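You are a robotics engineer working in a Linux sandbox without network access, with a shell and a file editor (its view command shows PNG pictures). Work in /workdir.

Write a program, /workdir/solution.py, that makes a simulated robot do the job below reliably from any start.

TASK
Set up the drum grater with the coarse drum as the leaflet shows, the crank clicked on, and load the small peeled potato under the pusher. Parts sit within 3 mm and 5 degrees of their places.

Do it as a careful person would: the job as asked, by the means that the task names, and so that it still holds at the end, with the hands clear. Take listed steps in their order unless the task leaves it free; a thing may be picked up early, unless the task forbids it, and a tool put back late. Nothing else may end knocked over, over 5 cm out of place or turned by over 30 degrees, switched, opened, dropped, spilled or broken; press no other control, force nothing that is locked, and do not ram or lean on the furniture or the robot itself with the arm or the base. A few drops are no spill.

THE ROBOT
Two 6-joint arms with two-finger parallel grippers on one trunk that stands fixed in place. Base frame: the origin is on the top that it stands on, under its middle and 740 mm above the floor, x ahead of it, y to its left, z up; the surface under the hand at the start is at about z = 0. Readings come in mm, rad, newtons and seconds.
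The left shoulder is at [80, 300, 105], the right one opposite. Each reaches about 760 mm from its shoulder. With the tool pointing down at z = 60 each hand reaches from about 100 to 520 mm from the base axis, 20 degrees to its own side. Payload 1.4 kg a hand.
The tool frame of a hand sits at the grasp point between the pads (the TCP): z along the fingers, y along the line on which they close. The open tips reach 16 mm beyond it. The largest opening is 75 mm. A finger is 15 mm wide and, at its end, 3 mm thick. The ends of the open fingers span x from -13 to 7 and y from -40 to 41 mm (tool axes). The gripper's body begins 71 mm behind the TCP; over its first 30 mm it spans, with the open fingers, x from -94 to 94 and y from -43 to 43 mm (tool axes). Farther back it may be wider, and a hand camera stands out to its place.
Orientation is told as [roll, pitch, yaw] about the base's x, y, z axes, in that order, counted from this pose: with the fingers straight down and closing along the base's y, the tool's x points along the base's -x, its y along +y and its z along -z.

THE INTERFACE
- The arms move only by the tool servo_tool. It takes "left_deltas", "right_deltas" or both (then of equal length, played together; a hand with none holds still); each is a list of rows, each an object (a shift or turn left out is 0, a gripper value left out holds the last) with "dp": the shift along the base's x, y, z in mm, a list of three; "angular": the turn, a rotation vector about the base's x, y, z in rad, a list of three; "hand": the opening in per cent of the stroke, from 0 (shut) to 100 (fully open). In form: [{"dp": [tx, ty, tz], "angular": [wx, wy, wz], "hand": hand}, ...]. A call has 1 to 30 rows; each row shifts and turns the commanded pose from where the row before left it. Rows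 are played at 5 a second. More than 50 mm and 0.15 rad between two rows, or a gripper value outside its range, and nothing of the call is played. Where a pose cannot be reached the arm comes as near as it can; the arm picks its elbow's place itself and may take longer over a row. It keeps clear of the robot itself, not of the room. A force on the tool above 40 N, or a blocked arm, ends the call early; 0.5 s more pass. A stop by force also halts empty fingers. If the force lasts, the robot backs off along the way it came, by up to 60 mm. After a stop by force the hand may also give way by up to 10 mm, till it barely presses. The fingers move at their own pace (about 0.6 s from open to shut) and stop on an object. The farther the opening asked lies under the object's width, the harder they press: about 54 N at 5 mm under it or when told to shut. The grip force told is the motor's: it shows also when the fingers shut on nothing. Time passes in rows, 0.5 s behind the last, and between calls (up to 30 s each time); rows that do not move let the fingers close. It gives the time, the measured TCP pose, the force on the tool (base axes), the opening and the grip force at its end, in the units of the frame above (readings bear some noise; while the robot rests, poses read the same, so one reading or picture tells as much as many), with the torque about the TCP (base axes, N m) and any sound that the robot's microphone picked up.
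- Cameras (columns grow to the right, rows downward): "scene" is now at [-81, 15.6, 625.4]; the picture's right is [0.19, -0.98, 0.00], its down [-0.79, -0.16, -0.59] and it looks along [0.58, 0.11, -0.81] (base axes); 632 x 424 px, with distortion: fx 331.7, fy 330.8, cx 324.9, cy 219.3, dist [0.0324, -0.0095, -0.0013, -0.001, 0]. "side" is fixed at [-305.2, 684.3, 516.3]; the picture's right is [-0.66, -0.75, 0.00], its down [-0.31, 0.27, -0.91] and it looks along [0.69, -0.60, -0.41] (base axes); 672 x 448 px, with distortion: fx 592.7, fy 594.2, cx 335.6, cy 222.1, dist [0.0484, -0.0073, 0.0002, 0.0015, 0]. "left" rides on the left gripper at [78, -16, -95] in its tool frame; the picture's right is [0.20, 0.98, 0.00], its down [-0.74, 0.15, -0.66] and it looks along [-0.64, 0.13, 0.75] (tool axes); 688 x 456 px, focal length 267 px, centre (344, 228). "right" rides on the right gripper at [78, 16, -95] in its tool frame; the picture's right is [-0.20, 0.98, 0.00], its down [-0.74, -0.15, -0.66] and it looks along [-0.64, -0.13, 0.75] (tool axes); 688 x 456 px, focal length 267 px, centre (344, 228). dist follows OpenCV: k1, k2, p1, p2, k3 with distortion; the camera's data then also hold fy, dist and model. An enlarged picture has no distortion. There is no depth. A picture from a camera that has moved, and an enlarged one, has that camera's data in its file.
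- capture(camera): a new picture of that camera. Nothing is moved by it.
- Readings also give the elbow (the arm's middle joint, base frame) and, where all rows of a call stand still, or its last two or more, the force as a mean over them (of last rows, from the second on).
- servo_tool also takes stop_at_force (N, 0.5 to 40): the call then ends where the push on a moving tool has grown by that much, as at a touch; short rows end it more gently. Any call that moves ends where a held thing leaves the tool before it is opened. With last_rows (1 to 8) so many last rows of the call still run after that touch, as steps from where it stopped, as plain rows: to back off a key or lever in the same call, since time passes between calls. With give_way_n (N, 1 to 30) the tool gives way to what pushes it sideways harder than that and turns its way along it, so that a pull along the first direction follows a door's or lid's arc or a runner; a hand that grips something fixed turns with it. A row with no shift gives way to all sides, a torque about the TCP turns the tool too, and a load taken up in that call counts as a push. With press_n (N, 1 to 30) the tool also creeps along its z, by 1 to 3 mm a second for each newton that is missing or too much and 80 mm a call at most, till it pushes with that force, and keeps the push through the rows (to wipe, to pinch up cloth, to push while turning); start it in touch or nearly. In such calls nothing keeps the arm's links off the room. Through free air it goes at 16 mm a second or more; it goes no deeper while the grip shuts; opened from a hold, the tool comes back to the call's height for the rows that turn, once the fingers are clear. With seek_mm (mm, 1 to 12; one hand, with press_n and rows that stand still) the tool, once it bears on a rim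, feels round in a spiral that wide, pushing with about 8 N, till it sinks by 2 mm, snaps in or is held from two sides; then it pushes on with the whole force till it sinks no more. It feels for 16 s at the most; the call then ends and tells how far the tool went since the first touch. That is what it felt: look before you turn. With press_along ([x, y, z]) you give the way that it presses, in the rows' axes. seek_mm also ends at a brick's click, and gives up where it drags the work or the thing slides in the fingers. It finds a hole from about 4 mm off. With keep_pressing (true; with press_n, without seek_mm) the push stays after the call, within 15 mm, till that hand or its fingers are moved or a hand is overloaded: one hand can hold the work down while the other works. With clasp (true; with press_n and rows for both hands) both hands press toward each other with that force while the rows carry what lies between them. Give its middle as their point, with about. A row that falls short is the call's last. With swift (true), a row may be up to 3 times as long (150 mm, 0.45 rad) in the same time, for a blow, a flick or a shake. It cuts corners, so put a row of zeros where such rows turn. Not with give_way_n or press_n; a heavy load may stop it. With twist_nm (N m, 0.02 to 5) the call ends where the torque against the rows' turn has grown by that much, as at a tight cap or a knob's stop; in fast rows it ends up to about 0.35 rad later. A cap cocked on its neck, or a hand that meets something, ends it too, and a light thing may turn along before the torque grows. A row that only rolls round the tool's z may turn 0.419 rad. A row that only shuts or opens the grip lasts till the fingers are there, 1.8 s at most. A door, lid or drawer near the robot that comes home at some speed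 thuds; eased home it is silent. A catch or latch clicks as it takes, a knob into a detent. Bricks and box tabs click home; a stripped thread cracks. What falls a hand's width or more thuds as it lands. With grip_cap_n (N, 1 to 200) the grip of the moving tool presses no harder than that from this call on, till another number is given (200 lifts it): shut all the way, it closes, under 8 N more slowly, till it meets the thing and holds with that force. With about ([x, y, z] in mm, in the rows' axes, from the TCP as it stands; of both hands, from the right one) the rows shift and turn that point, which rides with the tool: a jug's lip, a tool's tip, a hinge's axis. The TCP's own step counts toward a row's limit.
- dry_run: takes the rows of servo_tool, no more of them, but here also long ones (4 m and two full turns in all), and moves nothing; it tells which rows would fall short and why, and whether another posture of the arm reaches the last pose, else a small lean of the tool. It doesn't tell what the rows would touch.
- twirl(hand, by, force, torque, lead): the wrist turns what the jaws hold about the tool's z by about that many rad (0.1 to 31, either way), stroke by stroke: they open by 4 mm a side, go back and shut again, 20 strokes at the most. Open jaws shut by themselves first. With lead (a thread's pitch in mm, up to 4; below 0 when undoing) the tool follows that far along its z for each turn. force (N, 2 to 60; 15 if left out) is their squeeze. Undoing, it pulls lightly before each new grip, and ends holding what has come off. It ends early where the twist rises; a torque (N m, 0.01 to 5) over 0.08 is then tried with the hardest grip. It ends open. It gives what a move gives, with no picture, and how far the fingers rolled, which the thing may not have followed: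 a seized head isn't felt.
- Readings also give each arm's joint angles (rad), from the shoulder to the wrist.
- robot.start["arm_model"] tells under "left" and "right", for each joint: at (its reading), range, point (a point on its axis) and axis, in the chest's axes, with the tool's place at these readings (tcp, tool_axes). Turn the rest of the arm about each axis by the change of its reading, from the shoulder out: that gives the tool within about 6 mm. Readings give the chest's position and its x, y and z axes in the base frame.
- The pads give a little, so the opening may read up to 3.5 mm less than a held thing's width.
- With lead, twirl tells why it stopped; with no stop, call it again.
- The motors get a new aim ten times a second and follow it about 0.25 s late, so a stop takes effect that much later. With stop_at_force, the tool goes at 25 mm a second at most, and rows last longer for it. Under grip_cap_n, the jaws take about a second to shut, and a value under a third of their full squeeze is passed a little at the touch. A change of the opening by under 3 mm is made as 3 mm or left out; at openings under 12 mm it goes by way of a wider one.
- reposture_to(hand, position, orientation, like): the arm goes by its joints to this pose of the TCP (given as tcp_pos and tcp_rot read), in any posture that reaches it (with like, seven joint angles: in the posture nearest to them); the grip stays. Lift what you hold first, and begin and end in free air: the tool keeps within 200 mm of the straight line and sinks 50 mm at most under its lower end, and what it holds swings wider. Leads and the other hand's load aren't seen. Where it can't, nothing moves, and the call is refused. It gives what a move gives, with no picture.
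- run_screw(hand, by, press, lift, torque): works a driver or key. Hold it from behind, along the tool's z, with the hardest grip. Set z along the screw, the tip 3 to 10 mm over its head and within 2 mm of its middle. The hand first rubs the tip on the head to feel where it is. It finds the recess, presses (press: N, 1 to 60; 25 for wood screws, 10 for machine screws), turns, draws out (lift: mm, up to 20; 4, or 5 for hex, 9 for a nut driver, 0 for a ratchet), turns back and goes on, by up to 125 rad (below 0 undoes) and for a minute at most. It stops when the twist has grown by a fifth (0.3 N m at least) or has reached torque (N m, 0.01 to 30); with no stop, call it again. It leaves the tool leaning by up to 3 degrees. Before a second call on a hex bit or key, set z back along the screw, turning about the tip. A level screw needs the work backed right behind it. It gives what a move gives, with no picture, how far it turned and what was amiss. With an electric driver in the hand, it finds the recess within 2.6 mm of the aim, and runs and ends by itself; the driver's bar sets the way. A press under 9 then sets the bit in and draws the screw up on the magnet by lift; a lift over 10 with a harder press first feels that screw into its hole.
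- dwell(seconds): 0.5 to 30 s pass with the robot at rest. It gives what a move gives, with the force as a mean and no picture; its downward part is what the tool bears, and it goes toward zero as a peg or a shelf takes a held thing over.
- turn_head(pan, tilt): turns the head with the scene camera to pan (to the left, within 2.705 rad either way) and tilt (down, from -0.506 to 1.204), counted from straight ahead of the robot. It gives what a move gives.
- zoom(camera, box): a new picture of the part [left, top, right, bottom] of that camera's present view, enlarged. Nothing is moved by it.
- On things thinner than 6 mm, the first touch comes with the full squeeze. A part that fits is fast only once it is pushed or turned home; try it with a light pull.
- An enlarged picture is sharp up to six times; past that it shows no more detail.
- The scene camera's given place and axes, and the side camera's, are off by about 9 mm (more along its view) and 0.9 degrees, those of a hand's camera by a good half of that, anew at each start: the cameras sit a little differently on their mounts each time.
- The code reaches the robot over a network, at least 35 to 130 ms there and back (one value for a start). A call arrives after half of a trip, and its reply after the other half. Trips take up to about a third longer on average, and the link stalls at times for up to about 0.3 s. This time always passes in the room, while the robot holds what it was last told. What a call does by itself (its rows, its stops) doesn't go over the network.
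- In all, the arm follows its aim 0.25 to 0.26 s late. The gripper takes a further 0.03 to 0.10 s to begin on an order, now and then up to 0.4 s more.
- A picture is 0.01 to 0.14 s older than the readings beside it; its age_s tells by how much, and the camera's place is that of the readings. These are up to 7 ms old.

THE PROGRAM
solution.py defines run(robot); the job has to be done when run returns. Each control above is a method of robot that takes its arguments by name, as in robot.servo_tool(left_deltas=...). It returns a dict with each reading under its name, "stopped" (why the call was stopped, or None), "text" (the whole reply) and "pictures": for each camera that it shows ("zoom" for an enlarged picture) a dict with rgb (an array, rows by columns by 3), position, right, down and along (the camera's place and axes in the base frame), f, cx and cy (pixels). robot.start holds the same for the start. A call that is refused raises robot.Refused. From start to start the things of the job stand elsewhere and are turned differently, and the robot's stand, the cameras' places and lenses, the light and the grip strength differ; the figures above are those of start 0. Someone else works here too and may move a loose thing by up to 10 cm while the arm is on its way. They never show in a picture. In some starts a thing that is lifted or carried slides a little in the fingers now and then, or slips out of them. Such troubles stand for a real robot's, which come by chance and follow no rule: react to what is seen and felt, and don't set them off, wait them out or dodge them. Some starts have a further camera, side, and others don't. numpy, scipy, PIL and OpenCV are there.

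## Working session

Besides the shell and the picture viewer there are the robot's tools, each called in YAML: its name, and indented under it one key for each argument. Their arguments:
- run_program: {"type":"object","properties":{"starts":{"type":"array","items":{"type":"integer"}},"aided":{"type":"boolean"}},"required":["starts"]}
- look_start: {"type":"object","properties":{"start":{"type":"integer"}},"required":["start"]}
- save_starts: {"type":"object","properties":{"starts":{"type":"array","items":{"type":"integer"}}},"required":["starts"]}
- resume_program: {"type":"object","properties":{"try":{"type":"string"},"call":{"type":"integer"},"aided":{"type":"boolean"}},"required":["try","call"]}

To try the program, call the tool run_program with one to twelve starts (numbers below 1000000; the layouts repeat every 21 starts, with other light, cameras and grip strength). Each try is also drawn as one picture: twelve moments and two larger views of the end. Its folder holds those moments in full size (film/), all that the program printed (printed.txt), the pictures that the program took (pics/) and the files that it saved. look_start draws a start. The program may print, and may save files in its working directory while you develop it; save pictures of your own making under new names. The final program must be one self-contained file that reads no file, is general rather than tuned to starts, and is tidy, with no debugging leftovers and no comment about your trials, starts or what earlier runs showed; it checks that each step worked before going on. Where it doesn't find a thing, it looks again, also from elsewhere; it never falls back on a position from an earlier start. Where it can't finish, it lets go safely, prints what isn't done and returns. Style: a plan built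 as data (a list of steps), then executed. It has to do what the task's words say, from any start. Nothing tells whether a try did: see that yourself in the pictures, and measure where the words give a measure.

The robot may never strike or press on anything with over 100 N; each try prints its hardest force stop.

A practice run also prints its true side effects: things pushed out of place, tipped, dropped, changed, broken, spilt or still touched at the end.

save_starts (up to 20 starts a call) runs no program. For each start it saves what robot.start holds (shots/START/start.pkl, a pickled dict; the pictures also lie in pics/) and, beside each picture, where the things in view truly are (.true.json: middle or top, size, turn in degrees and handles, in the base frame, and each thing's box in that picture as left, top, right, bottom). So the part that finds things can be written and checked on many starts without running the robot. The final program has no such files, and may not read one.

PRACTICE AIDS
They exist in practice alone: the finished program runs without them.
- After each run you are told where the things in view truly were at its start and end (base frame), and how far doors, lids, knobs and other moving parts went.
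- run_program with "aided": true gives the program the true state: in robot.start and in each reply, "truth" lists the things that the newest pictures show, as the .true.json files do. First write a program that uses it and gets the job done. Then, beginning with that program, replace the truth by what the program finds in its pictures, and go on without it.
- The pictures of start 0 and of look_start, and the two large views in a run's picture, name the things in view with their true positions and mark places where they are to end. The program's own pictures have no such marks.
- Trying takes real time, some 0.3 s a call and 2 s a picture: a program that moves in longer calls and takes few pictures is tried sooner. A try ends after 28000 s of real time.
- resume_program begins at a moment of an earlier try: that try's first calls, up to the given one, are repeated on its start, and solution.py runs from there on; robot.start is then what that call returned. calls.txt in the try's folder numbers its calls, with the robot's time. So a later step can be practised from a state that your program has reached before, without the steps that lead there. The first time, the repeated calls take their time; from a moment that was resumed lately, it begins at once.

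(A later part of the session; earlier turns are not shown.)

```bash
cd /workdir; cat src/c_parts.py; cat src/f_space.py
```

```text
# ----------------------------------------------------------------------------
# The things of the job, and the robot's own body
# ----------------------------------------------------------------------------

def at(x=0.0, y=0.0, z=0.0):
    return np.array([x, y, z], float)


def drum_shape(colour):
    return Shape(lathe(colour, [(0, 29.5), (8.1, 29.5)], X).mark(circle(at(), 23.8, X), -X),
                 lathe('steel', [(8.1, 26.3), (74, 26.3)], X),
                 lathe(colour, [(74, 26.8), (80.2, 26.8), (83.7, 23.8)], X),
                 lathe(colour, [(83.7, 5.8), (104, 5.8), (107, 4)], X, corners=24))


def with_pin_holes(solid, x, y, z):
    for sign in (1, -1):
        solid.mark(circle(at(x, sign * y, z), 4.1, Y, 16), sign * Y)
    return solid


def hopper():
    solid = block('cream', (-29, 29), (-27, 27), (62, 156)).mark(oblong(at(z=156), 52, 48), Z)
    for sign in (1, -1):
        solid.mark(np.array([at(29 * sign, y, z) for y, z in ((24, 62), (24, 156), (-24, 156), (-24, 62))]), sign * X)
    return solid


def plate_shape():
    plate = block('black', (-35.7, 34), (-99.4, 99.4), (0, 0.7), 8.8)
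    for x, y in itertools.product((-20.8, 19.2), (-96.2, -49.8, 49.8, 96.2)):
        plate.mark(circle(at(x, y, 0.7), 3, Z, 12), Z)
    return Shape(plate, lathe('black', [(0, 42), (64, 42)], corners=12, lines=False))


def leaflet_shape():
    """A card that leans back on a stand, its foot on the y axis."""
    up, out = at(0.451, 0, 0.893), at(-0.893, 0, 0.451)

    def outline(low, high, right, left):
        return np.array([low * up + left * Y, low * up + right * Y, high * up + right * Y, high * up + left * Y])

    card = Solid('cream', [outline(2, 305, -210, 210) - out, outline(2, 305, -210, 210)])
    for panel in ((11, 275, -201, 201), (100, 188, -201, 0), (100, 188, 0, 201)):
        card.mark(outline(*panel), out)
    return Shape(card, Solid('cream', [oblong(at(100), 190, 416), oblong(at(154, 0, 266), 30, 416)], False))


SHAPES = {
    'base': Shape(
        block('green', (-95, 95), (-58, 58), (0, 13.8), 24.6),
        lathe('green', [(13.8, 41.1), (17.6, 41.1)], origin=at(-36)),
        block('green', (20.3, 69.7), (-23.7, 23.7), (13.8, 80), 4),
        with_pin_holes(Solid('green', [oblong(at(45, 0, z), 36 - c, 34 - c)
                                       for z, c in ((80, 0), (99.8, 0), (104, 5.8))]), 45, 17, 92)),
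    'housing': Shape(
        with_pin_holes(block('cream', (-25, 25), (-24, 24), (0, 33.1)), 0, 24, 12.1),
        lathe('cream', [(-42.2, 31.7), (40.1, 31.7)], X, at(z=62))
        .mark(circle(at(-42.2, 0, 62), 27.6, X), -X).mark(circle(at(40.1, 0, 62), 6.6, X, 16), X),
        hopper()),
    'pin': Shape(
        lathe('red', [(0, 9), (17.4, 9)], X, corners=24),
        lathe('steel', [(17.4, 3.55), (72.3, 3.55), (74, 2)], X, corners=24)),
    'drum': drum_shape('red'),
    'fine drum': drum_shape('yellow'),
    'crank': Shape(
        lathe('green', [(0, 11), (23.8, 11)], X, corners=24).mark(circle(at(), 7.85, X, 24), -X),
        block('green', (18.1, 23.4), (-7.2, 7.2), (-57.3, -5)),
        lathe('red', [(24, 7.4), (26.2, 9.8), (28.4, 10.9), (53, 10.9), (54.6, 10.4),
                      (55.6, 9.5), (56, 8.4)], X, at(z=-52), 24)),
    'pusher': Shape(
        block('green', (-24.6, 24.6), (-22.7, 22.7), (0, 47), 3),
        block('green', (-29, 29), (-27, 27), (47, 50.4), 5),
        lathe('green', [(50.4, 8.8), (60.6, 8.8)], corners=24),
        lathe('green', [(60.6, 8.8), (64.5, 14.8), (74, 14.8)], corners=24)),
    'bowl': Bowl('steel', [(0, 36), (10, 41.9), (21, 46.2), (47, 49.8)]),
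    'potato': Shape(lathe('potato', [(-21.6 * math.cos(a), 21.6 * math.sin(a)) for a in np.linspace(0.2, 2.94, 11)],
                          X, corners=20)),
    'board': Shape(block('wood', (-125, 125), (-115, 115), (0, 10), 10)),
    'leaflet': leaflet_shape(),
    'plate': plate_shape(),
}

# The wooden cradles on which parts are laid out, in the level frame under the part's near end.
CRADLES = {'pin': Shape(block('wood', (21, 61), (-15, 15), (10, 26))),
           'drum': Shape(block('wood', (24, 72), (-31, 31), (10, 27)))}

# What a thing rests on: its own directions that can point up, the usual ones first.
RESTS = {
    'board': [[Z]], 'leaflet': [[Z]], 'base': [[Z]],
    'housing': [[Z], [X, Y, -Y], [-X, -Z]],
    'drum': [[Z], [X]], 'fine drum': [[Z]],
    'pusher': [[Z], [X, Y, -Z]],
    'bowl': [[Z]],
    'crank': [[Y, -Y], [at(0.93, 0, 0.36), at(-0.86, 0, -0.51)]],
    'pin': [[at(0.34, 0, 0.94), at(-0.1, 0, 1)], [X]],
    'potato': [[Z]],
}
KNOB = at(44, 0, -52)
ROUGHNESS = {'potato': 1.0, 'leaflet': 0.7}    # mm, where a shape is known less well than usual
ROUND = {'bowl': Z, 'drum': X, 'fine drum': X, 'pin': X, 'potato': X}

# What a hand bears of each, in newtons.
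WEIGHTS = {'base': 0.0, 'bowl': 0.6, 'housing': 1.5, 'pin': 0.2, 'drum': 0.9, 'crank': 0.3, 'potato': 0.45,
           'pusher': 0.6}


# Where a part ends on another and the way it goes there; how far from home it is clear of the other,
# first touches it, and is let go; its point that touches first; the hardest push at the entry and after it (N);
# and its play across the way.
Seat = collections.namedtuple('Seat', 'on local way clear touch short lead nudge push play')
SEATS = {
    'bowl': Seat('base', pose(at(-36, 0, 13.8)), -Z, 8, 4, 1.5, at(), 2, 2, 2.5),
    'housing': Seat('base', pose(at(45, 0, 80)), -Z, 24, 24, 0, at(), 7, 12, 0.7),
    'pin': Seat('housing', pose(at(0, -41.4, 12.1), rot(math.pi / 2 * Z)), Y, 57, 57, 18, at(74), 3.5, 6, 0.5),
    'drum': Seat('housing', pose(at(-50.3, 0, 61.4)), X, 99, 76, 12, at(84), 3.5, 6, 0.6),
    'crank': Seat('housing', pose(at(41, 0, 61.6)), -X, 16, 16, 0, at(), 4, 28, 0.6),
    'potato': Seat('housing', pose(at(0, 0, 109)), -Z, 70, 66, 64, at(), 2, 2, 3),
    'pusher': Seat('housing', pose(at(0, 0, 129.5)), -Z, 27, 27, 5, at(), 3, 3, 1),
}


def spins(axis, step, span=360):
    return np.array([turn(a * DEG * axis) for a in range(0, span, step)])


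# Turns that leave a part as it is; the potato is kept as level as it lay, so that the pusher comes down fully.
TURNS = {'bowl': spins(Z, 15), 'pin': spins(X, 10), 'drum': spins(X, 10), 'pusher': spins(Z, 180),
         'potato': spins(Z, 15)}


def variants(name, T):
    return T @ TURNS.get(name, np.eye(4)[None])


@functools.lru_cache(maxsize=None)
def leanings(name):
    """More directions of a part that can point up, where it leans on something else."""
    known, found = [unit(up) for ups in RESTS[name] for up in ups], []
    directions = unit(np.random.default_rng(1).normal(size=(600, 3)))
    while name in ('bowl', 'pin', 'drum', 'crank', 'pusher'):
        alike = np.concatenate([variants(name, np.eye(4))[:, :3, :3] @ up for up in known + found])
        nearest = (directions @ alike.T).max(1)
        if nearest.min() > math.cos(22 * DEG):
            break
        found.append(directions[nearest.argmin()])
    return found


def on_seat(thing):
    return thing.name in SEATS and thing.parent is not None and thing.parent.name == SEATS[thing.name].on


def miss(thing):
    """How far a part is from its seat along its way and across it; for the crank, its hub and its knob tell."""
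    seat = SEATS[thing.name]
    points = [at(), KNOB] if thing.name == 'crank' else [thing.shape.centre] * 2
    first, second = apply(seat.local, points) - apply(thing.local, points)
    return first @ seat.way, np.linalg.norm(np.cross(second, seat.way))


def in_line(thing):
    """The pose nearest to a part's own that lies squarely on the way to its seat."""
    seat = SEATS[thing.name]
    R = seat.local[:3, :3].T @ thing.local[:3, :3]
    axis = X if thing.name == 'crank' else ROUND.get(thing.name)
    if axis is None:
        home = min(variants(thing.name, seat.local), key=lambda T: gap(T, thing.local)[1])
    else:
        home = seat.local @ pose(R=rot(np.cross(R @ axis, axis)) @ R)
        home[:3, :3] = Rotation.from_matrix(home[:3, :3]).as_matrix()
    return shifted(home, -miss(thing)[0] * seat.way)


def resting(shape, up, spot, yaw):
    """The pose of a shape that stands with this direction up and its middle over a spot."""
    R = rot(yaw * Z) @ frame((0, 0, 0), up, Y if abs(up[1]) < 0.5 else X)[:3, :3].T
    return pose(spot - R @ shape.centre * [1, 1, 0] - (shape.corners @ R[2]).min() * Z, R)


# Sections through a finger: z, back and front along x, inner and outer face beyond the gap.
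FINGER = ((-61, -62, 7.3, 4, 25), (-50, -63, 7.3, 3.2, 22.5), (-29.5, -43.3, 7.2, 1.9, 14.2),
          (-13.5, -28.7, 7.1, 0.9, 7.5), (-3.5, -19.8, 7.1, 0.3, 5.6), (8.5, -8.6, 7, 0, 3.6),
          (13.7, -3.5, 6.9, 0, 2.6))


def span(a, b):
    return min(a, b), max(a, b)


def camera_mount(side):
    m = -SIDE[side]
    return frame((77.5, 16 * m, -95.5), (-0.643, -0.133 * m, 0.7543), (-0.7385, -0.1532 * m, -0.6566))


@functools.lru_cache(maxsize=400)
def finger_solids(opening):
    solids = []
    for sign in (1, -1):
        rings = []
        for z, back, front, inner, outer in FINGER:
            low, high = span(sign * (opening / 2 + inner), sign * (opening / 2 + outer))
            rings.append([(front, high, z), (back, high, z), (back, low, z), (front, low, z)])
        solids += [Solid('black', rings[k:k + 2], k > 1, slice(1, 2 if k == 5 else 0)) for k in range(6)]
    return solids


@functools.lru_cache(maxsize=400)
def hand_shape(side, opening):
    m, half = -SIDE[side], opening / 2
    boxes = [((-50, 12), span(m * (-half - 24), m * (33 - half)), (-76, -60)),
             ((-90, -35), span(m * (half + 24), m * (half - 33)), (-76, -58)),
             ((-94, 6), (-45, 45), (-92, -71)),
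             ((-94, -70), (-16, 16), (-122, -92)),
             ((79, 104), span(m * 2, m * 34), (-124, -96)),
             ((-15, 79), span(m * 2, m * 20), (-130, -112))]
    return Shape(*finger_solids(opening), *(block('black', *box, lines=False) for box in boxes),
                 lathe('black', [(-175, 31), (-92, 31)], origin=at(-TOOL_ASIDE), corners=8, lines=False))


@functools.lru_cache(maxsize=400)
def hand_skin(side, opening):
    """Points on the fingers, and on the rest of the hand."""
    solids = hand_shape(side, opening).solids
    return Shape(*solids[:12]).skin(13), Shape(*solids[12:]).skin(22)


@functools.lru_cache(maxsize=400)
def finger_skin(opening):
    """Close points on the front halves of the fingers."""
    solids = finger_solids(opening)
    return Shape(*solids[2:6], *solids[8:]).skin(5)


LINK_RADII = np.array([52, 40, 38, 42, 56, 46, 36, 36, 38, 48, 46, 42, 40.0])


def link_centres(side, q):
    (shoulder, elbow, wrist, end), axes, _ = chain(side, q)
    ahead = unit(wrist - elbow)
    bracket = elbow + 60 * (math.cos(FOREARM_BEND) * np.cross(ahead, axes[1]) - math.sin(FOREARM_BEND) * ahead)
    upper = [shoulder + t * (elbow - shoulder) for t in (0, 0.27, 0.5, 0.73, 1)]
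    fore = [bracket + t * (wrist - bracket) for t in (0.1, 0.35, 0.55, 0.77, 1)]
    return np.stack(upper + fore + [end, end + 50 * axes[4], end + 85 * axes[4]], -2)


TRUNK = Frame('trunk', shape=Balls(np.array([at(-80 * t, 0, 30 + 600 * t) for t in np.linspace(0, 1, 16)]),
                                   np.array([70, 65] + [45] * 12 + [65, 75.0])))
# The room round each arm's foot that the robot keeps its hands out of.
FEET = [Frame(side + ' foot', pose(column(side) * [1, 1, 0]), Shape(block('black', (-42, 42), (-100, 100), (0, 60))))
        for side in SIDE]
# ----------------------------------------------------------------------------
# Keeping clear of things, and finding ways between them
# ----------------------------------------------------------------------------

JOINT_REACH = np.array([450, 480, 400, 260, 200, 130.0])
EASY_RANGE = Q_LOW + (0.1, 0.6, 0.7, 0.1, 0.3, 0.1), Q_HIGH - (0.1, 0.3, 0.3, 0.1, 0.3, 0.1)
FAR = 45.0      # clearances are told up to this
BERTH = 18.0    # the robot refuses to bring its links nearer to each other than about this
ROOM_MIDDLE, ROOM_HALF = np.array([200, 0]), np.array([520, 700])    # the arms stay over the table


def clearance(points, obstacles, shy, radii=0.0):
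    """The least clearance of each set of points from the table and the obstacles; the robot counts shy larger."""
    flat = points.reshape(-1, 3)
    reach = FAR + np.max(radii)
    height = np.minimum(np.minimum(flat[:, 2], reach), (ROOM_HALF - np.abs(flat[:, :2] - ROOM_MIDDLE)).min(1))
    for thing in obstacles:
        extra = shy * (isinstance(thing.shape, Balls) or thing in FEET)
        height = np.minimum(height, thing.shape.height_over(apply(inv(thing.T), flat), reach + extra) - extra)
    return (height.reshape(points.shape[:-1]) - radii).min(-1)


def own_clearance(points, links):
    """The least clearance of each set of a hand's points from the arm's own shoulder and upper arm."""
    squares = (points ** 2).sum(-1)[:, None] - 2 * links[:, :5] @ points.transpose(0, 2, 1)
    return (np.sqrt(np.maximum(squares.min(2) + (links[:, :5] ** 2).sum(-1), 0)) - LINK_RADII[:5] - 2).min(1)


class Space:
    """The postures of one arm, with its present opening and load, among obstacles."""

    random = np.random.default_rng(1)

    def __init__(self, arm, obstacles):
        self.side, self.obstacles, self.shy = arm.side, obstacles, arm.shy
        load = [apply(arm.held.local, arm.held.shape.skin(14))] if arm.held else []
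        self.points = np.concatenate([*hand_skin(arm.side, round(arm.opening)), *load])

    def clearance(self, q):
        points, links = apply(forward(self.side, q), self.points), link_centres(self.side, q)
        others = [o for o in self.obstacles if o.name != self.side + ' foot']
        return np.minimum.reduce([clearance(points, self.obstacles, self.shy),
                                  np.linalg.norm((links[:, 10] - column(self.side))[:, :2], axis=1) - NEAREST,
                                  own_clearance(points, links) - self.shy,
                                  clearance(links[:, 1:], others, self.shy + BERTH, LINK_RADII[1:]) + 5])

    def route(self, start, goal, margins=(38, 26, 16)):
        """Postures to pass through from start to goal, or None."""
        ends = np.array([start, goal])
        room = self.clearance(ends) - 2

        def length(a, b):
            return np.linalg.norm((b - a) * JOINT_REACH, axis=-1)

        def is_free(a, b):
            q = np.linspace(a, b, int(length(a, b) / 16) + 2)
            needed = np.minimum(margin, (room + 0.2 * length(ends, q[:, None])).min(1))
            return all((self.clearance(q[k::4]) >= needed[k::4]).all() for k in range(min(4, len(q))))

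        def grow(tree, target, most):
            k = int(np.argmin(length(np.array([q for q, _ in tree]), target)))
            for share in (1, 0.5, 0.2):
                t = min(1, share * most / (length(tree[k][0], target) + 1e-9))
                q = tree[k][0] + t * (target - tree[k][0])
                if is_free(tree[k][0], q):
                    tree.append((q, k))
                    return q
            return None

        def branch(tree):
            k, out = len(tree) - 1, []
            while k is not None:
                out.append(tree[k][0])
                k = tree[k][1]
            return out

        for margin in margins:
            if is_free(start, goal):
                return [goal]
            trees = [(start, None)], [(goal, None)]
            for n in range(160):
                target = start + self.random.uniform(-0.2, 1.2, 6) * (goal - start)
                target += self.random.normal((0, -0.25, -0.15, -0.1, 0, 0), (0.25, 0.35, 0.35, 0.4, 0.35, 0.4))
                new = grow(trees[n % 2], np.clip(target, *EASY_RANGE), 260)
                met = None if new is None else grow(trees[1 - n % 2], new, 3000)
                if met is not None and np.allclose(met, new):
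                    path = branch(trees[0])[::-1] + branch(trees[1])[1:]
                    return self.shorten(path, is_free)[1:]
        return None

    def shorten(self, path, is_free):
        for attempt in range(14):
            k = 0
            while k + 2 < len(path) and attempt % 6 == 0:
                if is_free(path[k], path[k + 2]):
                    del path[k + 1]
                else:
                    k += 1
            if len(path) > 2:
                k = self.random.integers(1, len(path) - 1)
                q = path[k] + self.random.uniform(0, 0.7, 6) * ((path[k - 1] + path[k + 1]) / 2 - path[k])
                if is_free(path[k - 1], q) and is_free(q, path[k + 1]):
                    path[k] = q
        return path
```

```bash
cd /workdir; cat src/g_arm.py; cat tools/t8.py; cat tools/t37.py; cat tools/t38.py
```

```text
# ----------------------------------------------------------------------------
# Moving the arms
# ----------------------------------------------------------------------------

LOG = []  # DEV
STROKE = 75.0
STIFFNESS = np.array([80, 80, 80, 10, 10, 10]) * 1e3      # N mm per rad
DEAD_BAND = np.array([5.5, 15.5, 15, 16, 14, 10]) * 1e-3  # rad: how far a joint stops short of its aim
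SCATTER = np.array([1.9, 2.8, 3.7, 3.4, 2.9, 2.4]) * 1e-3  # rad: how much that varies from move to move
BACKLASH = np.array([2.7, 0, 0, 0, 0, 0]) * 1e-3          # rad, to either side, where gravity does not take it up
PASSING_ERROR = 0.38 * DEG                                # of a joint's reading: the part that changes with the posture
NO_WRENCH = np.zeros(6)
BACKING = 3.0                                             # N: how much harder than the push a backer pushes at least


class Trouble(Exception):
    """Something went wrong that another go may mend."""


def succeeds(action, *arguments):
    """Runs an action; a trouble in it is told, and ends only that action."""
    try:
        action(*arguments)
    except Exception as trouble:
        print('Trouble: %s.' % trouble)
        return False
    return True


def wrench_at(hand, point, force, torque=(0, 0, 0)):
    """A force at a point and a torque, as a wrench about the tool."""
    return np.concatenate([force, np.cross(point - hand[:3, 3], force) + torque])


def error_modes(side, q):
    """How the joints lie off their readings by each of an arm's errors.

    These are the joints' lasting errors, a shift and a lean of the whole arm, and the joints' passing errors.
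    """
    J, whole = jacobian(side, q), np.eye(6)
    whole[:3, 3:] = np.cross(np.eye(3), forward(side, q)[:3, 3] - at(300, 0, 100)).T
    weighted = J.T * [1, 1, 1, 1e4, 1e4, 1e4]
    return np.hstack([np.eye(6), np.linalg.solve(weighted @ J + 100 * np.eye(6), weighted @ whole), np.eye(6)])


def first_spread(side, q):
    """The covariance of these errors at the start, where they turn the tool more than they shift it."""
    J, lasting = jacobian(side, q), np.zeros((18, 9))
    lasting[:9, :6] = np.vstack([np.eye(6), -J[:3]]) * [0.3, 0.3, 0.3, 2, 1, 2]
    lasting[:6, 6:] = np.linalg.inv(J)[:, 3:] * 1.1
    joints = np.array([0.3, 0.6, 0.3, 0.3, 0.3, 0.3]) * DEG
    own = np.concatenate([joints, [1.2] * 3, [0.5 * DEG] * 3, [PASSING_ERROR] * 6])
    return lasting @ lasting.T * DEG ** 2 + np.diag(own ** 2)


class Arm:
    """One arm: where it truly is, and the aims that bring its soft, sticky joints elsewhere."""

    def __init__(self, side, reply):
        self.side, self.held = side, None
        self.hand, self.links = Frame(side + ' hand'), Frame(side + ' arm')
        self.camera = Frame(side, camera_mount(side), parent=self.hand)
        self.aim = self.read = inverse(side, read_pose(reply, side))[0]
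        self.heading, self.lash, self.shy, self.tried = np.zeros(6), np.zeros(6), 0.0, []
        self.lag = np.column_stack([np.zeros(6), DEAD_BAND])
        self.lag_spread = np.tile(np.diag([0.004, 0.002]) ** 2, (6, 1, 1))
        self.errors, self.spread = np.zeros(18), first_spread(side, self.read)
        self.update(reply)

    @property
    def offset(self):
        return self.modes @ self.errors

    @property
    def q(self):
        return self.read + self.offset + self.lash

    def update(self, reply):
        read = inverse(self.side, read_pose(reply, self.side))[0]
        self.moved = read - self.read
        self.lash = np.clip(self.lash - self.moved, -BACKLASH, BACKLASH)
        self.lag_spread[:, 0, 0] += 0.003 ** 2 * np.linalg.norm(self.moved)
        keep = np.concatenate([np.ones(12), np.full(6, math.exp(-np.linalg.norm(self.moved) / 0.7))])
        self.errors = keep * self.errors
        self.spread = np.outer(keep, keep) * self.spread + np.diag((1 - keep ** 2) * PASSING_ERROR ** 2)
        self.read, self.opening = read, float(np.clip(reply[self.side + '_opening'], 0, STROKE))
        self.force, self.modes = np.array(reply[self.side + '_ft_force']), error_modes(self.side, read)
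        self.place()

    def place(self):
        self.root = np.linalg.cholesky(self.modes @ self.spread @ self.modes.T + np.eye(6) * (0.04 * DEG) ** 2)
        self.hand.local, self.hand.shape = forward(self.side, self.q), hand_shape(self.side, round(self.opening))
        self.hand.slack = jacobian(self.side, self.q) @ self.root
        self.links.shape = Balls(link_centres(self.side, self.q), LINK_RADII)

    def ghost(self, q, opening=None):
        """The hand and the links as they would stand in another posture."""
        return [Frame('hand', forward(self.side, q), hand_shape(self.side, round(opening or self.opening))),
                Frame('arm', shape=Balls(link_centres(self.side, q), LINK_RADII))]

    def learn(self, S, u, covariance):
        """Takes in what a picture has told about the hand's pose, in units of a slack S no less than its own."""
        root = np.linalg.solve(jacobian(self.side, self.q), S)
        self.spread[12:, 12:] += root @ root.T - self.root @ self.root.T
        gain = self.spread @ self.modes.T @ np.linalg.inv(root).T
        self.errors = self.errors + gain @ u
        self.spread = self.spread - gain @ (np.eye(6) - covariance) @ gain.T
        self.place()

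    def solve(self, T):
        q, room = inverse(self.side, T)
        if np.min(room) < 0:
            raise Trouble('the %s hand cannot reach there' % self.side)
        return q

    def load(self):
        """The wrench that bears what the hand holds."""
        if self.held is None:
            return NO_WRENCH
        return wrench_at(self.hand.T, self.held.centre, WEIGHTS[self.held.name] * Z)

    def rows(self, postures, wrench):
        """Rows that lead through the postures, aiming past the joints' friction."""
        wrench = wrench + self.load()
        last, aim, rows = self.q, forward(self.side, self.aim), []
        moving = np.ptp([last, *postures], axis=0) > 0.0012
        self.heading, self.run = np.zeros(6), np.zeros(6)
        for q in postures:
            change, last = q - last, q
            heading = moving * np.where(np.abs(change) > 2e-4, np.sign(change), self.heading)
            self.run = np.where(heading == self.heading, self.run, 0) + np.abs(change)
            self.heading, self.bend = heading, jacobian(self.side, q).T @ wrench / STIFFNESS
            past = self.lag[:, 0] + np.where(heading, (self.lag[:, 1] + BACKLASH) * heading, -self.lash)
            offset = error_modes(self.side, q - self.offset - self.lash) @ self.errors
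            self.aim = np.clip(q - offset + past + self.bend, Q_LOW, Q_HIGH)
            step = step_to(aim, forward(self.side, self.aim))
            count = int(max(np.linalg.norm(step[:3]) / 49, np.linalg.norm(step[3:]) / 0.147)) + 1
            rows += [{'dp': (step[:3] / count).tolist(), 'angular': (step[3:] / count).tolist()}] * count
            aim = forward(self.side, self.aim)
        return rows

    def adapt(self):
        """Learns each joint's sag and dead band from where a move through free air has left it."""
        for j, heading in enumerate(self.heading):
            h, spread = np.array([1, heading]), self.lag_spread[j]
            surprise = self.aim[j] - self.bend[j] - self.read[j] - h @ self.lag[j]
            if surprise * heading > 0 or self.run[j] > 0.002 < self.moved[j] * heading or self.run[j] > 0.02:
                gain = spread @ h / (h @ spread @ h + SCATTER[j] ** 2)
                self.lag[j] += gain * surprise
                self.lag_spread[j] = spread - np.outer(gain, h @ spread) + np.eye(2) * 0.0003 ** 2

    def lose_aim(self):
        """After a stop, the aim lies about where the arm is."""
        self.aim, self.lag[:, 0] = self.read, 0
        self.lag_spread[:, 0, 0] += 0.01 ** 2

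    def mended(self, T, point, weights):
        """A posture nearer to a pose by as few joints as will do, since each joint that moves adds scatter."""
        here = self.hand.T @ pose(point)
        J = jacobian(self.side, self.q)
        J[:3] += np.cross(J[3:].T, here[:3, 3] - self.hand.T[:3, 3]).T
        J, miss, choices = weights @ J, weights @ step_to(here, T @ pose(point)), []
        for used in itertools.product((0, 1), repeat=6):
            change = np.linalg.lstsq(J * used, miss, rcond=None)[0]
            scatter = 0.5 * ((J * used * SCATTER) ** 2).sum()
            choices.append((((J @ change - miss) ** 2).sum() + scatter + 300 * change @ change, used, change))
        return self.q + min(choices, key=lambda choice: choice[:2])[2]

    def along_joints(self, goal, pace=1.0):
        """Postures on the straight way in joint space, slow at both ends."""
        poses = forward(self.side, np.linspace(self.q, goal, 9))
        mm, rad = 8 * np.max([gap(A, B) for A, B in zip(poses, poses[1:])], 0)
        count = int(1.5 * max(mm / 40, rad / 0.12) / pace) + 2
        t = np.arange(1, count + 1) / count
        return self.q + (3 * t ** 2 - 2 * t ** 3)[:, None] * (goal - self.q)

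    def along_line(self, T, stride=8.0, partly=False):
        """Postures on the straight way to a pose of the hand; if partly, only as far as the arm reaches."""
        step = step_to(self.hand.T, T)
        count = int(max(np.linalg.norm(step[:3]) / stride, np.linalg.norm(step[3:]) * 180 / stride)) + 1
        poses = np.array([nudged(self.hand.T, step * k / count) for k in range(1, count + 1)])
        if partly:
            q, room = inverse(self.side, poses)
            return [self.q, *q[np.cumprod(room > -0.01) > 0]]
        return self.solve(poses)


class Body:
    """Both arms, and the calls that move them."""

    def __init__(self, robot):
        self.robot, self.clicks = robot, 0
        self.arms = {side: Arm(side, robot.start) for side in SIDE}

    def note(self, reply):
        for arm in self.arms.values():
            arm.update(reply)
        self.clicks += bool(re.search(r'heard.*(snap|click)', reply['text']))
        return reply

    def play(self, paths, wrenches=None):
        """Plays postures for one arm or both; with wrenches the arms are taken to be in touch."""
        rows = {arm: arm.rows(path, (wrenches or {}).get(arm, NO_WRENCH)) for arm, path in paths.items()}
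        count = max(map(len, rows.values()))
        for first in range(0, count, 30):
            reply = self.note(self.robot.servo_tool(**{
                arm.side + '_deltas': (own + [{}] * (count - len(own)))[first:first + 30]
                for arm, own in rows.items()}))
            cut = re.search(r'.*(stopped|out of reach|short by).*', reply['text'])
            if cut or reply['stopped']:
                for arm in rows:
                    arm.lose_aim()
                    arm.shy += 12 * ("robot's body" in reply['text'])
                raise Trouble('a move ended early: %s' % (reply['stopped'] or cut.group(0)))
        for arm in paths if wrenches is None else ():
            arm.adapt()

    def line(self, arm, T, stride=8.0, partly=False):
        self.play({arm: arm.along_line(T, stride, partly)})

    def settle(self, arm, T, point=(0, 0, 0), way=(0, 0, 0)):
        """Goes to a pose, and mends it till a point of the hand's frame lies right, above all across a way.

        Gives how far off the hand stays.
        """
        weights = np.diag([1, 1, 1, 45, 45, 45.0])
        weights[:3, :3] -= 0.65 * np.outer(way, way)
        if gap(arm.hand.T, T)[0] > 5:
            self.line(arm, T, 5)
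        offs = []
        for count in range(7):
            q = arm.mended(T, point, weights)
            offs.append(np.linalg.norm(weights @ step_to(arm.hand.T @ pose(point), T @ pose(point))))
            LOG.append('(%.1f' % offs[-1] + (' F%.0f)' % np.linalg.norm(arm.force) if offs[-1] > 2 else ')'))  # DEV
            is_stuck = count >= 2 and np.ptp(offs[-3:]) < 0.8
            is_blocked = min(offs[-3:]) > 2 and (is_stuck or np.linalg.norm(arm.force) > 6)
            if count == 6 or offs[-1] < 0.55 or is_blocked or np.abs(q - arm.q).max() < 0.0012:
                break
            self.play({arm: [q]})
        return offs[-1]

    def advance(self, arm, goal, way, lead, limit, blend, backer=None):
        """Feels its way along a line toward a pose, pushing harder while it sticks; gives how far short it ends.

        lead is the point of the hand's frame that pushes, limit(distance) the hardest push at a
        distance from the goal, and blend(distance) how much of its drift off the line is mended.
        A backer is an arm that bears on the work from the other side and pushes back.
        """
        force, stuck, rubbing, backing, stand, clicks = 0.0, 0, 0.0, BACKING, backer and backer.q, self.clicks
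        while stuck < 2 and self.clicks == clicks:
            tip = apply(arm.hand.T, lead)
            left = way @ (apply(goal, lead) - tip)
            if left < 0.4:
                break
            stride = min(left + 0.5, 3.0 if force or left < 10 or blend(left) == 1 else 6)
            drift = step_to(arm.hand.T @ pose(lead), shifted(goal, -left * way) @ pose(lead))
            T = shifted(nudged(arm.hand.T @ pose(lead), blend(left) * drift), stride * way) @ pose(-lead)
            paths, wrenches = {arm: arm.along_line(T, 3)}, {arm: wrench_at(T, apply(T, lead), force * way)}
            if backer:
                paths[backer] = [stand]
                wrenches[backer] = wrench_at(backer.hand.T, apply(T, lead), -(force + backing) * way)
            self.play(paths, wrenches)
            moved, felt = way @ (apply(arm.hand.T, lead) - tip), -arm.force @ way
            LOG.append('%.1f~%.1f/%.0f/%.0f' % (left, np.linalg.norm(drift[:3]), force, felt) + ('/%.0f' % (backer.force @ way) if backer else ''))  # DEV
            if backer and force:
                backing = np.clip(backing + 0.5 * (felt + 2 - backer.force @ way), BACKING, 3 * BACKING)
            is_enough = max(force, felt - rubbing) >= limit(left)
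            stuck = stuck + 1 if moved < 0.25 * stride and is_enough else 0
            if moved > 0.7 * stride and not force:
                rubbing = np.clip(felt, 0, 2)
            if moved < 0.4 * stride and not is_enough:
                force += max(1.0, 0.3 * force)
            elif moved > 1.1 * stride:
                force = max(0.0, 0.6 * force - 0.5)
            force = min(force, limit(left))
        return way @ (apply(goal, lead) - apply(arm.hand.T, lead))

    def drag(self, arm, poses, wrench, free, most):
        """Leads a thing that drags through poses, pulling along the free axes as much as it lags."""
        wrench = wrench.copy()
        for T in poses:
            self.play({arm: arm.along_line(T, 6)}, {arm: wrench})
            J = jacobian(arm.side, arm.q)
            give = (J / STIFFNESS @ J.T)[np.ix_(free, free)]
            lag = step_to(arm.hand.T, T)[free]
            wrench[free] = np.clip(wrench[free] + 0.5 * np.linalg.solve(give, lag), -most, most)
            LOG.append(str(np.round(lag * [1, 1, 57][:len(lag)])) + str(np.round(wrench[free])))  # DEV

    def relax(self, *arms):
        """Takes the tension out of arms that are in touch."""
        for _ in range(1 + any(np.linalg.norm(arm.force) > 7 for arm in arms)):
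            self.play({arm: [arm.q, arm.q] for arm in arms}, {})

    def fingers(self, arms, opening, force=200):
        rows = [{'hand': float(np.clip(100 * opening / STROKE, 0, 100))}, {}, {}]
        self.note(self.robot.servo_tool(**{arm.side + '_deltas': rows for arm in arms}, grip_cap_n=force))
from lib import *
import pickle
use(globals(),'a_geom','b_shape','c_parts','d_view','e_fit','f_space','g_arm','h_sight','i_grasp')
def world(n):
    th=[Frame(k,T,SHAPES[k]) for k,T in pickle.load(open('/workdir/view/things_%s.pkl'%n,'rb'))]
    fixed=[TRUNK]+FEET
    return th,fixed
def describe(side,H):
    q,room=inverse(side,H)
    return 'p%s z%s x%s room %.2f'%(np.round(H[:3,3]),np.round(H[:3,2],1),np.round(H[:3,0],1),room)
def mkarm(s):
    T=forward(s,np.array([-1.65,-0.1,1.55,1.3,0,0])*(-SIDE[s],1,1,1,1,1))
    return Arm(s,{s+'_tcp_pos':T[:3,3],s+'_tcp_rot':Rotation.from_matrix(T[:3,:3]@TOOL_DOWN).as_euler('xyz'),s+'_opening':40,s+'_ft_force':(0,0,0)})
ARMS=[mkarm(s) for s in SIDE]
def cradles(th):
    return [Frame('cradle',pose(t.T[:3,3]*(1,1,0),rot(yaw_of(t.T)*Z)),CRADLES[t.name]) for t in th if t.name in CRADLES]
if __name__=='__main__':
  for n,bx in itertools.product(sys.argv[1].split(','),map(float,sys.argv[2:])):
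    th,fixed=world(n); get=lambda k:[t for t in th if t.name==k][0]
    fixed+=cradles(th)
    y=np.mean([t.T[1,3] for t in th if t.name=='board'])
    get('base').local=pose((bx,y,0),rot(-Z*math.pi/2)); short=[]
    for name,seat in SEATS.items():
        if not any(t.name==name for t in th): continue
        thing=get(name); P=get(seat.on).T; t0=time.time(); line=''
        if name not in os.environ.get('P',name): thing.local=P@seat.local; continue
        spot=at(*thing.centre[:2],np.round(apply(thing.T,thing.shape.corners)[:,2].min(),-1))
        for leg in range(3):
            obs={s:[t for t in th if t is not thing]+fixed for s in ARMS}
            for strict in (1,0.6,0.2):
                it=Itinerary(thing,P,obs,lambda:[spot,at(120,150),at(120,-150)],strict)
                cost,arm,g,start=it.first_grip()
                if np.isfinite(cost): break
            else: short.append(name+' NONE'); break
            short.append(('%s '%name[:3] if leg==0 else '>')+arm.side[0]+'%.1f'%LOG[-1][1]+('!' if strict<1 else ''))
            line+=' %s %s w%d %s cost %s'%(arm.side,np.round(g.point),g.width,describe(arm.side,start@g.local),np.round(LOG[-1],1))
            c,kind,*d=it.next_leg(arm,g)
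            if kind=='pass':
                H=forward(arm.side,d[0]); T=H@inv(g.local)
                line+='\n        offer '+describe(arm.side,H); arm=it.other[arm]; g=d[1]
                line+='\n        take %s '%np.round(g.point)+describe(arm.side,T@g.local); short.append('pass%.1f'%c)
                c,kind,*d=it.next_leg(arm,g)
            if kind=='seat':
                ends,extra,back=goals(name,P); cc=prospects(arm,name,[g],ends,back,obs[arm])[:,0]+extra
                line+='\n        -> '+describe(arm.side,ends[cc.argmin()]@g.local)+' extra %.1f'%extra[cc.argmin()]; short[-1]+='/%.1f'%c; break
            thing.local=d[0]; line+='\n        rest at %s'%np.round(thing.centre)
        thing.local=P@seat.local
        if os.environ.get('V'): print('  ',name,line,'%.1fs'%(time.time()-t0))
    print(n,bx,round(y),' '.join(short),flush=True)
  import resource; print('peak MB',resource.getrusage(0).ru_maxrss//1024,'cpu',round(time.process_time()))
from t8 import *
import re,glob
for r in sorted(glob.glob('/workdir/runs/0[23]*_start*')):
    try: L=open(r+'/log.txt').read()
    except: continue
    m=list(re.finditer(r'pick (\w+) potato.*?opening ([\d.]+).*?insert (\w+)(.*?)let_go',L,flags=re.S))
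    if not m or r.split('/')[-1][:3] in('031','032','034'): continue
    m=m[-1]; n=int(re.findall(r'look (\d+)',m.group(4))[-1])
    try: st=pickle.load(open(r+'/state%03d.pkl'%n,'rb'))
    except: continue
    th={k:T for k,T,p in st['things']}; side=m.group(3); H=inv(th['housing'])@forward(side,st['arms'][side][0])
    P=inv(th['housing'])@th['potato']
    pus=re.findall(r'pus<([-\d.]+)',L)
    print(r.split('/')[-1],side,'open',m.group(2),'y',np.round(H[:3,1],2),'z',np.round(H[:3,2],2),'pot',np.round(P[:3,3],1),'miss',pus[-1:] , re.findall(r'([\d.]+)/\d+/-?\d+ left',m.group(4))[-1:])
from t8 import *
def load(run,n):
    st=pickle.load(open('/workdir/runs/%s/state%03d.pkl'%(run,n),'rb'))
    th=[Frame(k,T,SHAPES[k]) for k,T,p in st['things']]
    return th,[TRUNK,*FEET]+[Frame('cradle',T,CRADLES[k]) for k,T in st['cradles'].items()],st
if __name__=='__main__':
  for run,n in (('035_start64',45),):
    th,fixed,st=load(run,n); get=lambda k:[t for t in th if t.name==k][0]
    for dx in (0,15,30,45,60):
        for k in ('base','housing','pin','bowl'): get(k).local=shifted(get(k).local,(15 if dx else 0)*X)
        pin=get('pin'); way=get('housing').T[:3,1]
        for arm in ARMS:
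            arm.opening=0; arm.place()
            obs=[t for t in th if t is not pin]+fixed
            ways=pushes('pin',arm.side); P=variants('pin',pin.T)
            c=prospects(arm,'pin',ways,P,18*way,obs)
            if not np.isfinite(c.min()): print(dx,arm.side,'none'); continue
            i,k=np.unravel_index(c.argmin(),c.shape); H=P[i]@ways[k].local@pose(-40*Z); q=inverse(arm.side,H)[0]
            pts=apply(H,np.vstack(hand_skin(arm.side,0))); L=link_centres(arm.side,q)
            print(dx,arm.side,np.isfinite(c).sum(),'%.1f'%c.min(),describe(arm.side,H),np.round(q,2),'own %.0f'%own_clearance(pts[None],L[None])[0],'feet %.0f trunk %.0f'%(clearance(pts,FEET,0),clearance(pts,[TRUNK],0)),'links-trunk %.0f'%clearance(L[1:],[TRUNK],0,LINK_RADII[1:]),'col %.0f'%np.linalg.norm((L[10]-column(arm.side))[:2]))
```

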